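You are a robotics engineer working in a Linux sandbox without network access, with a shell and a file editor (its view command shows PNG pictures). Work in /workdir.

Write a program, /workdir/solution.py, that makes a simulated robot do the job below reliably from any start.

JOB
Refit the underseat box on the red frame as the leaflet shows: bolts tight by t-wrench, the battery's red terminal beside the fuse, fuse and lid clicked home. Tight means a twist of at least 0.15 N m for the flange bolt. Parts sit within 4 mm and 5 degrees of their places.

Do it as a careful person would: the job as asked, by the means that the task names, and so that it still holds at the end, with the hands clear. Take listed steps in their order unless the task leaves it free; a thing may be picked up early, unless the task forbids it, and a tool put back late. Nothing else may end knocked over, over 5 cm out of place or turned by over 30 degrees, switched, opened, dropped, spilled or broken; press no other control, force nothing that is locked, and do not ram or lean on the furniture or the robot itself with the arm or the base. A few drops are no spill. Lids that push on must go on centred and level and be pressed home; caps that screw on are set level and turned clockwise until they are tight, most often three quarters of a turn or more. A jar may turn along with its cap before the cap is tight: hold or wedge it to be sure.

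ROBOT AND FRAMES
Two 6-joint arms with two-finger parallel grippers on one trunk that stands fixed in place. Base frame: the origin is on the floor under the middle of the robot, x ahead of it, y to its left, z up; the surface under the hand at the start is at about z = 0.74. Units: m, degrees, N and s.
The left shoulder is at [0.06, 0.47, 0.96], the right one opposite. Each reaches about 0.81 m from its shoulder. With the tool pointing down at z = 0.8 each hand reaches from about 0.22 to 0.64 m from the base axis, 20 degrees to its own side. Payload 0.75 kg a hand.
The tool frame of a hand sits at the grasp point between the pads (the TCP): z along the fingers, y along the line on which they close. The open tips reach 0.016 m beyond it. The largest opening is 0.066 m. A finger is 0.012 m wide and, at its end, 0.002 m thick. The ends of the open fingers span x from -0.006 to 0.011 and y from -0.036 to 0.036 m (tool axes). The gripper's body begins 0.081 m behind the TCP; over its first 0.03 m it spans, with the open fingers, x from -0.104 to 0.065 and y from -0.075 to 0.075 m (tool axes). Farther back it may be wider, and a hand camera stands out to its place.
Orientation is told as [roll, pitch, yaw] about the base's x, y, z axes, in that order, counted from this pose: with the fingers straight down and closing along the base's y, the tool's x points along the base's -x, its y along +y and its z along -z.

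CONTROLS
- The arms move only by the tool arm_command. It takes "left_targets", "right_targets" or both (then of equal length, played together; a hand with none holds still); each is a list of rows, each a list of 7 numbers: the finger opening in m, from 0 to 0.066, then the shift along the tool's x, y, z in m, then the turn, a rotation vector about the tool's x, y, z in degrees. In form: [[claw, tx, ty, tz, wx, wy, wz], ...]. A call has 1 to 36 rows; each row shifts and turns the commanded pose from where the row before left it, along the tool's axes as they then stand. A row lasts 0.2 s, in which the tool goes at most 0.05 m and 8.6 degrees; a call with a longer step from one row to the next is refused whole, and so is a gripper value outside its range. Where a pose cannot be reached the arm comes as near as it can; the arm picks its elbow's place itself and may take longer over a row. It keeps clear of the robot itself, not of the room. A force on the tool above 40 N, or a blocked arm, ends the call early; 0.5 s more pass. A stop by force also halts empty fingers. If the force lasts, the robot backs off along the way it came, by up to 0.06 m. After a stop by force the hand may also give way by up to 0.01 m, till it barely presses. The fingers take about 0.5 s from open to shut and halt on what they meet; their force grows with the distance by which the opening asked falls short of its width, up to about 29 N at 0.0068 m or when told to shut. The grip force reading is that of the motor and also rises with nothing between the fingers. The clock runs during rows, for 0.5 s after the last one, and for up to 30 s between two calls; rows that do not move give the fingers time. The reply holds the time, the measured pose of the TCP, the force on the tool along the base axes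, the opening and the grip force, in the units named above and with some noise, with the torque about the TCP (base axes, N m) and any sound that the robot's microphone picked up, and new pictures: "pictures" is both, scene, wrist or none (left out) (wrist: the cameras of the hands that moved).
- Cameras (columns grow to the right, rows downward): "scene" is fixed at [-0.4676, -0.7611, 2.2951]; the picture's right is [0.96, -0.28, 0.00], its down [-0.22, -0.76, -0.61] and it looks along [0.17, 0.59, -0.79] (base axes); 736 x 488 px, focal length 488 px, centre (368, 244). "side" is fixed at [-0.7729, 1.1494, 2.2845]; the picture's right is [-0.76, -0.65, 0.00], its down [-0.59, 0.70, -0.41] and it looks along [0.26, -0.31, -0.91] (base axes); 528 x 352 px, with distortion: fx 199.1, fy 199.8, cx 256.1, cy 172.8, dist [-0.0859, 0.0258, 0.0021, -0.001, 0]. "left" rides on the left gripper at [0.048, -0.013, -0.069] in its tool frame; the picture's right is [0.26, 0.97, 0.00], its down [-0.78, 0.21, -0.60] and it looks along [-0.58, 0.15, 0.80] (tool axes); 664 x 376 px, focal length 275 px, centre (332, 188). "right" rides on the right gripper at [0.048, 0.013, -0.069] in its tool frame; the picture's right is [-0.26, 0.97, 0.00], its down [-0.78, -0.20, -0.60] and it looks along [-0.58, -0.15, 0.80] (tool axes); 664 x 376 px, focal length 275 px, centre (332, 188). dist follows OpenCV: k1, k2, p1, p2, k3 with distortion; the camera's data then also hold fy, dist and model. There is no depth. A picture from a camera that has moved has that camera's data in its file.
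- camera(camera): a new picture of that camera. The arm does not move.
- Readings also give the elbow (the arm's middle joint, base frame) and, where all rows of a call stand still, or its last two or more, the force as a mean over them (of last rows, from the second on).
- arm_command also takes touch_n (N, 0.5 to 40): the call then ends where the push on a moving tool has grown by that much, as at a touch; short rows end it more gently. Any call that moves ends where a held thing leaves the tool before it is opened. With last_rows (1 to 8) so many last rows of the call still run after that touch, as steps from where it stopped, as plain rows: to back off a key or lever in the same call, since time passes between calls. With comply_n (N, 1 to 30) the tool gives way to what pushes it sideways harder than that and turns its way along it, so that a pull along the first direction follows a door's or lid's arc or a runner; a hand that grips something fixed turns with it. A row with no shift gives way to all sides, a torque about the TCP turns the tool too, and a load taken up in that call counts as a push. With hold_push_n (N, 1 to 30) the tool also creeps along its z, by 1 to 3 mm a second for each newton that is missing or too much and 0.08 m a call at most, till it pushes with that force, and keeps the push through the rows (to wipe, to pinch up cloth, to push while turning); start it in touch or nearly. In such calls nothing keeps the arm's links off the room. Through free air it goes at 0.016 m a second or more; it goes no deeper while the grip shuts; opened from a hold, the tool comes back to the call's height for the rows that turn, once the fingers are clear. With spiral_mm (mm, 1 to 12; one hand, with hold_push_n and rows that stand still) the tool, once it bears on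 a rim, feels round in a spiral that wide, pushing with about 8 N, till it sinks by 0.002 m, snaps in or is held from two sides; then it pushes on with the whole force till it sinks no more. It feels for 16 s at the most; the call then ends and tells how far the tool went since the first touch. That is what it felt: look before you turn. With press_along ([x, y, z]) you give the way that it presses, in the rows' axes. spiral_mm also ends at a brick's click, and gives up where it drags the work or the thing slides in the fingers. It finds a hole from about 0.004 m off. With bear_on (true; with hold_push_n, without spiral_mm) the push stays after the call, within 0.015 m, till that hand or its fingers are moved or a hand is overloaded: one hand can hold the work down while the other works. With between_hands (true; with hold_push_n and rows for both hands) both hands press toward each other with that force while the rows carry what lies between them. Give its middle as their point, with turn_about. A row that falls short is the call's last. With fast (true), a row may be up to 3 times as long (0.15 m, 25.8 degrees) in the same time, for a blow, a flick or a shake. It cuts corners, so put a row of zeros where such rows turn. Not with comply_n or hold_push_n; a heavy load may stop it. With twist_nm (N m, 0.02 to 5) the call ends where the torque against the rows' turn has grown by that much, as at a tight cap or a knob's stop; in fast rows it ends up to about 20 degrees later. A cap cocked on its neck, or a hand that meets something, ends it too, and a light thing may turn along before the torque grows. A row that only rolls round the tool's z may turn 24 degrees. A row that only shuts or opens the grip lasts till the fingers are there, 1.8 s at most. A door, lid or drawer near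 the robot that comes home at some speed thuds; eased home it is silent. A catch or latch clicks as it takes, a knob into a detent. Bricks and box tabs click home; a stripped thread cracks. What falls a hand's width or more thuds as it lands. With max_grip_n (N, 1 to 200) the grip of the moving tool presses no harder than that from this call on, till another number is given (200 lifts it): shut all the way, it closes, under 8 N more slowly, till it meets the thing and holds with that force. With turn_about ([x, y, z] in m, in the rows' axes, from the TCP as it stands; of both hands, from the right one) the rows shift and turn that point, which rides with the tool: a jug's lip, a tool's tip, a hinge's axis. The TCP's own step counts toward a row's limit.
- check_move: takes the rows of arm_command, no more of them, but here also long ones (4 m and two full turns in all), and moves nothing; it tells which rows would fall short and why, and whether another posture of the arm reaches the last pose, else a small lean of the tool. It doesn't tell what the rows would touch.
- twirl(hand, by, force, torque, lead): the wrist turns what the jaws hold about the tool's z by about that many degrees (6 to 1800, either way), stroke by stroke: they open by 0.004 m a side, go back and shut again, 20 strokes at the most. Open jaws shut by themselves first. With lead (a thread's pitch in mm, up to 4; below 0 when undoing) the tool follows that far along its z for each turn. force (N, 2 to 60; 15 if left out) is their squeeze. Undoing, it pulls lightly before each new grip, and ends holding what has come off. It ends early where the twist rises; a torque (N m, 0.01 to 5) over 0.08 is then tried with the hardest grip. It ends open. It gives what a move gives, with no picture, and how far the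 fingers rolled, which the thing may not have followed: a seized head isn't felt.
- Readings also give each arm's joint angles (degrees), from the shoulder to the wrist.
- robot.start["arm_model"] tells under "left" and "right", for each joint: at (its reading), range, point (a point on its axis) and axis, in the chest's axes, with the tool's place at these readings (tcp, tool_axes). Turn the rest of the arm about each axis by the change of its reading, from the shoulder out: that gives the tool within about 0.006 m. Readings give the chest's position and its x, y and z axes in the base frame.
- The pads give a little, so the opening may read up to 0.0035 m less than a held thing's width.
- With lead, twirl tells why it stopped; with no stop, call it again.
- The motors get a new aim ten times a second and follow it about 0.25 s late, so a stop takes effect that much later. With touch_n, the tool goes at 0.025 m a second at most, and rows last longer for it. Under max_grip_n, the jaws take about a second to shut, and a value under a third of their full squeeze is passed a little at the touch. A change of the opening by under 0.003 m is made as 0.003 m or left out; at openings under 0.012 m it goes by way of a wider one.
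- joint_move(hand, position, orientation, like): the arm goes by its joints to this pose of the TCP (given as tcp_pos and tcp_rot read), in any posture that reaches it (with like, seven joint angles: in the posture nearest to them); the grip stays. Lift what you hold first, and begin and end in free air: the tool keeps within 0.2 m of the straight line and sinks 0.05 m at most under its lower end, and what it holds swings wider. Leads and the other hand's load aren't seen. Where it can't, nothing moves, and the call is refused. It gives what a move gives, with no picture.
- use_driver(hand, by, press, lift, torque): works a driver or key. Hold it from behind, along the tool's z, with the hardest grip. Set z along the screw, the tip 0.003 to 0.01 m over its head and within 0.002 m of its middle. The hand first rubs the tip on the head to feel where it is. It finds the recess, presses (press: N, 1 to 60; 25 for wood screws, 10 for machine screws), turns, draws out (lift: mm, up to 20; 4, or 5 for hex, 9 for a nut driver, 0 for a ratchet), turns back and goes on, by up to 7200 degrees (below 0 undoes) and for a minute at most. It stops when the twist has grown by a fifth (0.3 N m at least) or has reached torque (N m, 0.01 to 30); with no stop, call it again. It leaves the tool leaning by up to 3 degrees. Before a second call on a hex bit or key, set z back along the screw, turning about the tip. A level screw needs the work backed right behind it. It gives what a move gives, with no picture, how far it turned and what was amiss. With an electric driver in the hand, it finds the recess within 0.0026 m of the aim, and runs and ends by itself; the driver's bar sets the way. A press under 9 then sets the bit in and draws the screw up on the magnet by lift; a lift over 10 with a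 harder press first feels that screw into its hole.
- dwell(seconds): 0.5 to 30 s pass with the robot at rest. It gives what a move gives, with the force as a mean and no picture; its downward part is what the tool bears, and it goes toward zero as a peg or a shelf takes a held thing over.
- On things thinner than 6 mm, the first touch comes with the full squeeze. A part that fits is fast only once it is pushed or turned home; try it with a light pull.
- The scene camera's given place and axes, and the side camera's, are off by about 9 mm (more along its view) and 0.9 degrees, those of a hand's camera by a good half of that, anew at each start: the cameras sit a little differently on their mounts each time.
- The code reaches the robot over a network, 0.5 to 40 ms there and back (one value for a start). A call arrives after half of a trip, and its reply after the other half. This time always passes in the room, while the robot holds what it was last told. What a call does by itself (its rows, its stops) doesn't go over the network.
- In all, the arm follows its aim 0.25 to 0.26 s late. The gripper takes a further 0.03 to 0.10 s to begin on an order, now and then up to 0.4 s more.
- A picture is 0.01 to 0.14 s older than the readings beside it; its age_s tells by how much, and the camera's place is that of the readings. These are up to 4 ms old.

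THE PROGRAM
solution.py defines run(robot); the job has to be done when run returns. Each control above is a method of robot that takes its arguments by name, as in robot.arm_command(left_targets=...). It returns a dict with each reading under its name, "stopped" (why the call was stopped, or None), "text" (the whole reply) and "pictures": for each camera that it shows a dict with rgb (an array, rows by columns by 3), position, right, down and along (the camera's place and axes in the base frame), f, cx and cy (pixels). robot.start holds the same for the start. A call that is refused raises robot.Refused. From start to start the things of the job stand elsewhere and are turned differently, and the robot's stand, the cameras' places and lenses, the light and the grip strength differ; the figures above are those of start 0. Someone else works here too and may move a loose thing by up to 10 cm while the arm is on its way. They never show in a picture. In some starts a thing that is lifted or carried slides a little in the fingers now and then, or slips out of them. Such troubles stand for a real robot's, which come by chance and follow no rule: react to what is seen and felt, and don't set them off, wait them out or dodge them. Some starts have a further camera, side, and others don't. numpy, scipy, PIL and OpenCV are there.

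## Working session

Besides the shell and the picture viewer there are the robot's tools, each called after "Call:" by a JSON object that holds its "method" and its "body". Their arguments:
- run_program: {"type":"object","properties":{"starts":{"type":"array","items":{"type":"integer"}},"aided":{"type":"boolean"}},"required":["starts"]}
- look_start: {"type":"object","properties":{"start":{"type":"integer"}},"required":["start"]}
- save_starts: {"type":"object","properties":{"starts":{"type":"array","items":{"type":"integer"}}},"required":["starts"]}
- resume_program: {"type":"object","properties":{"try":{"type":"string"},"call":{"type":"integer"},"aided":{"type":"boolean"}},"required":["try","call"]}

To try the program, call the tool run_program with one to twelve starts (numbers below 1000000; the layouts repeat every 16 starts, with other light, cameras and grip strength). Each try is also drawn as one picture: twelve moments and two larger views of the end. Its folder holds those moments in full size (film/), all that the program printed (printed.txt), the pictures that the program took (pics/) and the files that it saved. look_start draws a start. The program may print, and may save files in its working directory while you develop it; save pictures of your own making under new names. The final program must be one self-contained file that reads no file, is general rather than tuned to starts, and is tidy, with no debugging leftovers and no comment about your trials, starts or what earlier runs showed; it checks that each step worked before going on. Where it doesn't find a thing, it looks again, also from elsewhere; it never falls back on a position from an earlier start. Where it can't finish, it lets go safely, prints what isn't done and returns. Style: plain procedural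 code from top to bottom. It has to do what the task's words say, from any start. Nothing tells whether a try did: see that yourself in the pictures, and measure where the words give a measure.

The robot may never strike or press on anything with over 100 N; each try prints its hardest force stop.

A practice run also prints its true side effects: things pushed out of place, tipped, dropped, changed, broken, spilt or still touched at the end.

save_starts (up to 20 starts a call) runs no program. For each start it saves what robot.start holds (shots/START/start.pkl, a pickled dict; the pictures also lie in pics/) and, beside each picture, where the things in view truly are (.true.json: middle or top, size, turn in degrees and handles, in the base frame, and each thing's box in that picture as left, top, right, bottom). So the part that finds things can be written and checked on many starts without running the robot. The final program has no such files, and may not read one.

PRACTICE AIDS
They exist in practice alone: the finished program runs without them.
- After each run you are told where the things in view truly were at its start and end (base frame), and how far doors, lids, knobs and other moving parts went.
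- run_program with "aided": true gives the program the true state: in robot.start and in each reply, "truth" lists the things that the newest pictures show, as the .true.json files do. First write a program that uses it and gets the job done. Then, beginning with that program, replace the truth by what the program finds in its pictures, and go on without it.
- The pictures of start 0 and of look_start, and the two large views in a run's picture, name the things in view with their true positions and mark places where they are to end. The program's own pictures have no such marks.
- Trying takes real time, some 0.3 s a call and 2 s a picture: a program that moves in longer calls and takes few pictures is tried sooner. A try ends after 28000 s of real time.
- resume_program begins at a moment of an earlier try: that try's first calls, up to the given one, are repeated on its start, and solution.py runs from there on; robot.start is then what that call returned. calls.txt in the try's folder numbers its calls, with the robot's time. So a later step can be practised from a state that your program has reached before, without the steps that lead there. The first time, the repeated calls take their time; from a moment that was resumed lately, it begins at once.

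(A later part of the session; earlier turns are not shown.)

```bash
cd /workdir; ls; ls src dev tmp | head -150; wc -l src/*.py
```

```text
dev
pics
runs
shots
solution.py
src
start0
tmp
dev:
ba0.py
ba1.py
base0.py
bx.py
c0.py
c1.py
cal0.py
cv.py
dbg.py
e1.py
e10.py
e11.py
e12.py
e13.py
e14.py
e15.py
e16.py
e17.py
e18.py
e19.py
e2.py
e20.py
e21.py
e22.py
e23.py
e24.py
e25.py
e26.py
e3.py
e4.py
e5.py
e6.py
e7.py
e8.py
e9.py
edgefit.py
fit0.py
k2.py
k3.py
kba.py
kin.py
lay.py
ld.py
mk.sh
mont.py
mot0.py
mot1.py
off.py
old_p6.py
ortho.py
sh.py
sub.py
sv.py
truth.py
w0.py
w1.py

src:
p1.py
p2.py
p3.py
p4.py
p5.py
p6.py
p7.py
p7a.py
p7b.py
p7c.py
p8.py

tmp:
F_far.pkl
F_near.pkl
Tbox0.pkl
a.png
b.png
ba_004_start0.pkl
ba_all0.pkl
cal0.pkl
cal_0.pkl
cal_1.pkl
cal_10.pkl
cal_11.pkl
cal_12.pkl
cal_13.pkl
cal_14.pkl
cal_15.pkl
cal_17.pkl
cal_18.pkl
cal_19.pkl
cal_2.pkl
cal_20.pkl
cal_3.pkl
cal_4.pkl
cal_5.pkl
cal_6.pkl
cal_7.pkl
cal_8.pkl
cal_9.pkl
ds_1.pkl
ds_11.pkl
ds_13.pkl
ds_14.pkl
ds_18.pkl
ds_4.pkl
ds_7.pkl
ds_9.pkl
e_battery.png
e_bolt.png
e_box.png
e_frame.png
e_fuse.png
e_lid.png
e_wrench.png
fr.pkl
kba_full.pkl
kba_grav+intr+base.pkl
kba_grav+intr+s+f1.pkl
kba_grav+intr.pkl
kba_grav.pkl
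kba_off.pkl
m_left_0.png
m_left_12.png
m_left_6.png
m_right_0.png
m_right_12.png
m_right_6.png
m_scene_0.png
m_scene_12.png
m_scene_6.png
m_side_0.png
m_side_12.png
m_side_6.png
match_0.pkl
match_10.pkl
match_13.pkl
match_3.pkl
match_5.pkl
match_9.pkl
o1.txt
o2.txt
t1.py
t10.py
t11.py
t12.py
t13.py
t14.py
t15.py
t16.py
  232 src/p1.py
  132 src/p2.py
  135 src/p3.py
  237 src/p4.py
   99 src/p5.py
  152 src/p6.py
   20 src/p7.py
   92 src/p7a.py
   69 src/p7b.py
  126 src/p7c.py
  110 src/p8.py
 1404 total
```

```bash
cd /workdir; cat src/p1*.py src/p2*.py
```

```text
"""Refit the underseat box on the red frame: box, four bolts, battery, fuse, lid."""
from itertools import combinations, product

import cv2
import numpy as np
import scipy.sparse as sparse
from scipy.sparse.csgraph import connected_components, dijkstra
from scipy.spatial.distance import cdist
from scipy.spatial.transform import Rotation

MM = 0.001
X, Y, Z = np.eye(3)
HANDS = ('left', 'right')
OTHER = {'left': 'right', 'right': 'left'}
SIDE = {'left': 1, 'right': -1}
RANDOM = np.random.default_rng(0)

NOW = {}      # the robot, its last readings and the height of the table
ARM = {}      # for each hand: its calibration, its last order and what it holds
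PLACE = {}    # for each thing: its pose
WORLD = {}    # for each thing: the blocks that the arms have to keep clear of


class Failed(Exception):
    """A step could not be done."""


# ---------------------------------------------------------------- geometry

def unit(v):
    return np.asarray(v, float) / np.linalg.norm(v, axis=-1, keepdims=True)


def rot(axis, degrees):
    return Rotation.from_rotvec(np.asarray(axis, float) * np.radians(degrees)).as_matrix()


def rz(degrees):
    c, s = np.cos(np.radians(degrees)), np.sin(np.radians(degrees))
    return np.array([[c, -s, 0], [s, c, 0], [0, 0, 1]])


def ry(degrees):
    c, s = np.cos(np.radians(degrees)), np.sin(np.radians(degrees))
    return np.array([[c, 0, s], [0, 1, 0], [-s, 0, c]])


def rvec(R):
    return np.degrees(Rotation.from_matrix(R).as_rotvec())


def pose(R, p=(0, 0, 0)):
    T = np.eye(4)
    T[:3, :3], T[:3, 3] = R, p
    return T


def shift(p):
    return pose(np.eye(3), p)


def up(height):
    return shift(Z * height)


def about(point, R):
    return shift(point) @ pose(R) @ shift(-np.asarray(point))


def inv(T):
    return pose(T[:3, :3].T, -T[:3, :3].T @ T[:3, 3])


def at(T, points):
    return np.asarray(points, float) @ T[:3, :3].T + T[:3, 3]


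def twist(v):
    """The pose for a shift in mm and a rotation vector in degrees."""
    return pose(rot(v[3:], 1), np.asarray(v[:3]) * MM)


def apart(A, B):
    return np.linalg.norm(A[:3, 3] - B[:3, 3])


def angle(A, B):
    cosine = (np.sum(A[:3, :3] * B[:3, :3]) - 1) / 2
    return np.degrees(np.arccos(np.clip(cosine, -1, 1)))


def between(A, B, t):
    R = rot(rvec(B[:3, :3] @ A[:3, :3].T), t) @ A[:3, :3]
    return pose(R, A[:3, 3] + t * (B - A)[:3, 3])


def bearing(v):
    return np.degrees(np.arctan2(v[1], v[0]))


def slant(v):
    """The angle between a direction and the vertical."""
    return np.degrees(np.arctan2(np.hypot(v[0], v[1]), v[2]))


def wrap(degrees, period=360):
    return (np.asarray(degrees) + period / 2) % period - period / 2


def level(T):
    return pose(rz(bearing(T[:3, 0])), T[:3, 3])


# -------------------------------------------------------------- kinematics

DOWN = np.diag([-1.0, 1, -1])
SHOULDER = {h: np.array([0.06, 0.47 * SIDE[h], 0.96]) for h in HANDS}
JOINT_SIGN = {'left': np.array([-1.0, 1, 1, -1, 1, -1]), 'right': np.ones(6)}
UPPER_ARM, FOREARM, HAND = np.array([0.0595, 0, 0.3]), 0.3, 0.1998
LOWEST = np.array([-175, -104, 2, -175, -105, -175])
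HIGHEST = np.array([175, 70, 178, 175, 126, 175])
AHEAD = np.array([0, 9, 130, 0, 41, 0])    # in this posture the fingertips are about where they are read
STIFFNESS = np.array([300, 250, 250, 65, 110, 10])
PAD = np.array([2.7, 0, 12]) * MM    # middle of the fingertips' pads in the tool frame
MOUNT = {h: pose(Rotation.from_matrix([[0.2565 * s, -0.7752, -0.5772], [0.9666, 0.2057 * s, 0.1532 * s],
                                       [0, -0.5972, 0.8021]]).as_matrix(), [0.0477, -0.0127 * s, -0.0697])
         for h, s in SIDE.items()}    # each hand's camera in its tool frame, by design


def pointing(azimuth, tilt, roll=0):
    """The tool leaning from straight down toward an azimuth; with no roll its camera is low."""
    return rz(azimuth) @ ry(-tilt) @ DOWN @ rz(roll)


def chain(h, q):
    """The joints' axes, a point on each of them, and the pose of the tool."""
    R1 = rz(q[0])
    R2 = R1 @ ry(q[1])
    R3 = R2 @ ry(q[2])
    R4 = R3 @ rz(q[3])
    R5 = R4 @ ry(q[4])
    elbow = SHOULDER[h] + R2 @ UPPER_ARM
    wrist = elbow + R3[:, 2] * FOREARM
    axes = np.array([Z, R1[:, 1], R2[:, 1], R3[:, 2], R4[:, 1], R5[:, 2]])
    points = np.array([SHOULDER[h], SHOULDER[h], elbow, wrist, wrist, wrist])
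    return axes, points, pose(R5 @ rz(q[5]), wrist + R5[:, 2] * HAND)


def fk(h, q):
    return chain(h, q)[2]


def ik(h, T, near, margin):
    """The joint angles nearest to `near` that reach T, or None."""
    w = T[:3, 3] - T[:3, 2] * HAND - SHOULDER[h]
    upper, crank = np.linalg.norm(UPPER_ARM), slant(UPPER_ARM)
    cosine = (w @ w - upper ** 2 - FOREARM ** 2) / (2 * upper * FOREARM)
    if abs(cosine) > 1 - margin * 0.006:
        return None
    bend = np.arccos(min(cosine, 1))
    lead = np.degrees(np.arctan2(FOREARM * np.sin(bend), upper + FOREARM * cosine))
    arm = [bearing(w), slant(w) - lead - crank, np.degrees(bend) + crank]
    M = (rz(arm[0]) @ ry(arm[1] + arm[2])).T @ T[:3, :3]
    a, b, c = bearing(M[:, 2]), slant(M[:, 2]), bearing([-M[2, 0], M[2, 1]])
    both = [np.array(arm + [a, b, c]), np.array(arm + [wrap(a + 180), -b, wrap(c + 180)])]
    fit = [q for q in both if np.all(q > LOWEST + margin) and np.all(q < HIGHEST - margin)]
    return min(fit, key=lambda q: np.abs(q - near).sum(), default=None)


def read_pose(h):
    R = Rotation.from_euler('xyz', NOW['read'][h + '_tcp_rot'], degrees=True).as_matrix()
    return pose(R @ DOWN, NOW['read'][h + '_tcp_pos'])


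def joints(h):
    """The joint angles as read, made finer by the reading of the tool's pose."""
    q = np.delete(NOW['read'][h + '_joint angles'], 2) * JOINT_SIGN[h]
    fine = ik(h, read_pose(h), q, -10)
    return fine if fine is not None and np.abs(fine - q).max() < 0.15 else q


def opening(h):
    return NOW['read'][h + '_finger_gap']


def actual(h, q):
    """The true joint angles at these readings: the pose that is read is shifted, and the joints' zeros are off."""
    return ik(h, shift(ARM[h]['bias']) @ fk(h, q), q, -90) + ARM[h]['offsets']


def tool_at(h, q):
    """Where the tool truly is at these joint readings."""
    return ARM[h]['base'] @ fk(h, actual(h, q))


def here(h):
    return tool_at(h, joints(h))


def goal(h):
    return tool_at(h, ARM[h]['q'])


def solve(h, T, near=None, margin=3):
    """The joint readings at which the tool truly is at T, or None."""
    arm = ARM[h]
    q = ik(h, inv(arm['base']) @ T, arm['q'] if near is None else near, margin)
    return None if q is None else ik(h, shift(-arm['bias']) @ fk(h, q - arm['offsets']), q, 0.5)


def arc(h, q0, q1, step=0.035, turn=7):
    """Even steps of the joints from q0 to q1."""
    Ts = [fk(h, q) for q in np.linspace(q0, q1, 7)]
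    longest = max(max(apart(A, B) / step, angle(A, B) / turn) for A, B in zip(Ts, Ts[1:]))
    return list(np.linspace(q0, q1, int(6 * longest) + 2)[1:])


def trace(h, q0, poses):
    """The joint angles along some poses of the tool, or None if one can't be reached."""
    qs = [q0]
    for T in poses:
        q = solve(h, T, qs[-1], 1.5)
        if q is None or np.abs(q - qs[-1]).max() > 35:
            return None
        qs.append(q)
    return qs[1:]


def straight(h, q0, B, step=0.02, turn=6):
    A = tool_at(h, q0)
    n = int(max(apart(A, B) / step, angle(A, B) / turn)) + 1
    return trace(h, q0, [between(A, B, (i + 1) / n) for i in range(n)])


# ------------------------------------------------- driving the soft joints

def call(control, **arguments):
    reply = getattr(NOW['robot'], control)(**arguments)
    if 'left_tcp_pos' in reply:
        NOW['read'] = reply
    return reply


def torques(h, q, force, point):
    """The joint torques from a force on a point that is given in the tool frame."""
    axes, points, T = chain(h, q)
    return np.cross(axes, at(T, point) - points) @ force


def aim(h, q, way=0, force=None):
    """The aim that holds the joints at q against gravity, and against friction on their way."""
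    axes, points, T = chain(h, q)
    shoulder, elbow, wrist = points[1:4]
    links = ((0.8, 0.3 * shoulder + 0.7 * elbow, 2), (0.35, 0.65 * elbow + 0.35 * wrist, 3),
             (0.45, 0.15 * elbow + 0.85 * wrist, 4), (0.85, wrist + 0.07 * T[:3, 2], 6))
    own = np.zeros(6)
    for mass, centre, n in links:
        own[:n] -= 9.81 * mass * np.cross(axes[:n], centre - points[:n])[:, 2]
    load = torques(h, q, -9.81 * ARM[h]['mass'] * Z, ARM[h]['centre'])
    push = 0 if force is None else torques(h, q, force, ARM[h]['contact'])
    sag = own * [0, 0.125, 0.15, 0.5, 0.3, 0] + np.degrees((load - push) / STIFFNESS)
    friction = [0.13, 0.19, 0.12, 0.22, 0.25, 0.11] + np.abs(own + load) * [0, 0.08, 0.083, 0.12, 0, 0]
    return q - sag + friction * way


def send(h, aims, gap=None, **options):
    """Play a list of joint aims as rows; `gap` is one opening, or one for each aim."""
    arm, rows = ARM[h], []
    gaps = np.broadcast_to(arm['gap'] if gap is None else gap, len(aims))
    for q, claw in zip(aims, gaps):
        A, B = fk(h, arm['aim']), fk(h, q)
        n = int(max(apart(A, B) / 0.04, angle(A, B) / 7.5)) + 1
        for step in np.linspace(arm['aim'], q, n + 1)[1:]:
            B = fk(h, step)
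            D, A = inv(A) @ B, B
            rows.append([float(x) for x in (claw, *D[:3, 3], *rvec(D[:3, :3]))])
        arm['aim'], arm['gap'] = q, claw
    for i in range(0, len(rows), 36):
        reply = call('arm_command', **{h + '_targets': rows[i:i + 36]}, **options)
        if reply['stopped'] or 'out of reach' in reply['text']:
            resync(h)
            return False
    return True


def resync(h):
    """Order the pose in which the arm is, so that the running sum of the rows is known again."""
    arm = ARM[h]
    arm['q'] = joints(h)
    arm['aim'] = aim(h, arm['q'])
    T = fk(h, arm['aim'])
    turn = Rotation.from_matrix(T[:3, :3] @ DOWN).as_euler('xyz', degrees=True)
    like = np.insert(arm['q'] * JOINT_SIGN[h], 2, 0)
    call('joint_move', hand=h, position=T[:3, 3].tolist(), orientation=turn.tolist(), like=like.tolist())


def follow(h, qs, gap=None, force=None, **options):
    """Lead the joints through qs, taking up their friction on the way and easing off at the end."""
    last, way, aims = joints(h), np.zeros(6), []
    for q in qs:
        moves = np.abs(q - last) > 0.03
        way, last = np.where(moves, np.sign(q - last), way), np.where(moves, q, last)
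        aims.append(aim(h, q, 0.85 * way, force))
    ARM[h]['q'] = qs[-1]
    return send(h, aims + [aims[-1], aim(h, qs[-1], 0, force)], gap, **options)


def learn(h, gain=0.2):
    """The sum of the rows drifts: after a move in free air, correct it by where the arm came to rest."""
    ARM[h]['aim'] = ARM[h]['aim'] + gain * np.clip(joints(h) - ARM[h]['q'], -2, 2)


def line(h, T, gap=None, step=0.02, turn=6, **options):
    qs = straight(h, ARM[h]['q'], T, step, turn)
    if qs is None:
        raise Failed('a straight move is out of reach')
    return follow(h, qs, gap, **options)


def grip(h, gap, rows=2, **options):
    send(h, [ARM[h]['aim']] * rows, gap, **options)
    return opening(h)


def settle(h, T, point=PAD, tolerance=0.0005, lever=0.012, tries=8):
    """Bring the tool to T by small pushes on a few joints at a time. What counts is the place of
    `point`, its height less than the rest, and the turn as it shows on an arm of length `lever`."""
    weight, boost = np.array([1, 1, 0.5]), np.full(6, 0.7)
    scatter = np.array([0.2, 0.35, 0.3, 0.2, 0.2, 0.1]) * MM
    for attempt in range(tries + 1):
        q = joints(h)
        now = tool_at(h, q)
        error = np.r_[(at(T, point) - at(now, point)) * weight, lever * np.radians(rvec((T @ inv(now))[:3, :3]))]
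        if np.linalg.norm(error) < tolerance or attempt == tries:
            break
        J = np.radians(np.r_[[torques(h, q, row, point) for row in np.diag(weight)], lever * chain(h, q)[0].T])
        plans = []
        for some in (list(c) for n in range(1, 6) for c in combinations(range(6), n)):
            dq = np.zeros(6)
            dq[some] = np.linalg.solve(J[:, some].T @ J[:, some] + 1e-7 * np.eye(len(some)), J[:, some].T @ error)
            plans.append((np.sum((error - J @ dq) ** 2) + 1e-7 * dq @ dq + np.sum(scatter[some] ** 2), dq))
        dq = min(plans, key=lambda plan: plan[0])[1]
        ARM[h]['q'] = q + dq
        send(h, [aim(h, q + dq, np.sign(dq) * boost)] * 2 + [aim(h, q + dq)])
        done = np.divide(joints(h) - q, dq, out=np.ones(6), where=dq != 0)
        boost += 0.12 * (done < 0.5) - 0.1 * (done > 1.5)
        learn(h, 0.3)
    ARM[h]['q'] = q
    return np.linalg.norm(error) < tolerance


def hold(h, points=(), mass=0, centre=PAD, contact=PAD):
    """Note what a hand holds: its outline, mass, centre and bearing point, in the tool frame."""
    ARM[h].update(held=np.reshape(points, (-1, 3)), mass=mass, centre=centre, contact=contact)


def begin(robot):
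    NOW.update(robot=robot, read=robot.start, table=0.74, pictures=0)
    cv2.setNumThreads(1)
    WORLD.clear()
    for h in HANDS:
        ARM[h] = dict(gap=0.066, base=np.eye(4), bias=np.zeros(3), offsets=np.zeros(6), mount=MOUNT[h], thing=None)
        hold(h)
        resync(h)
```

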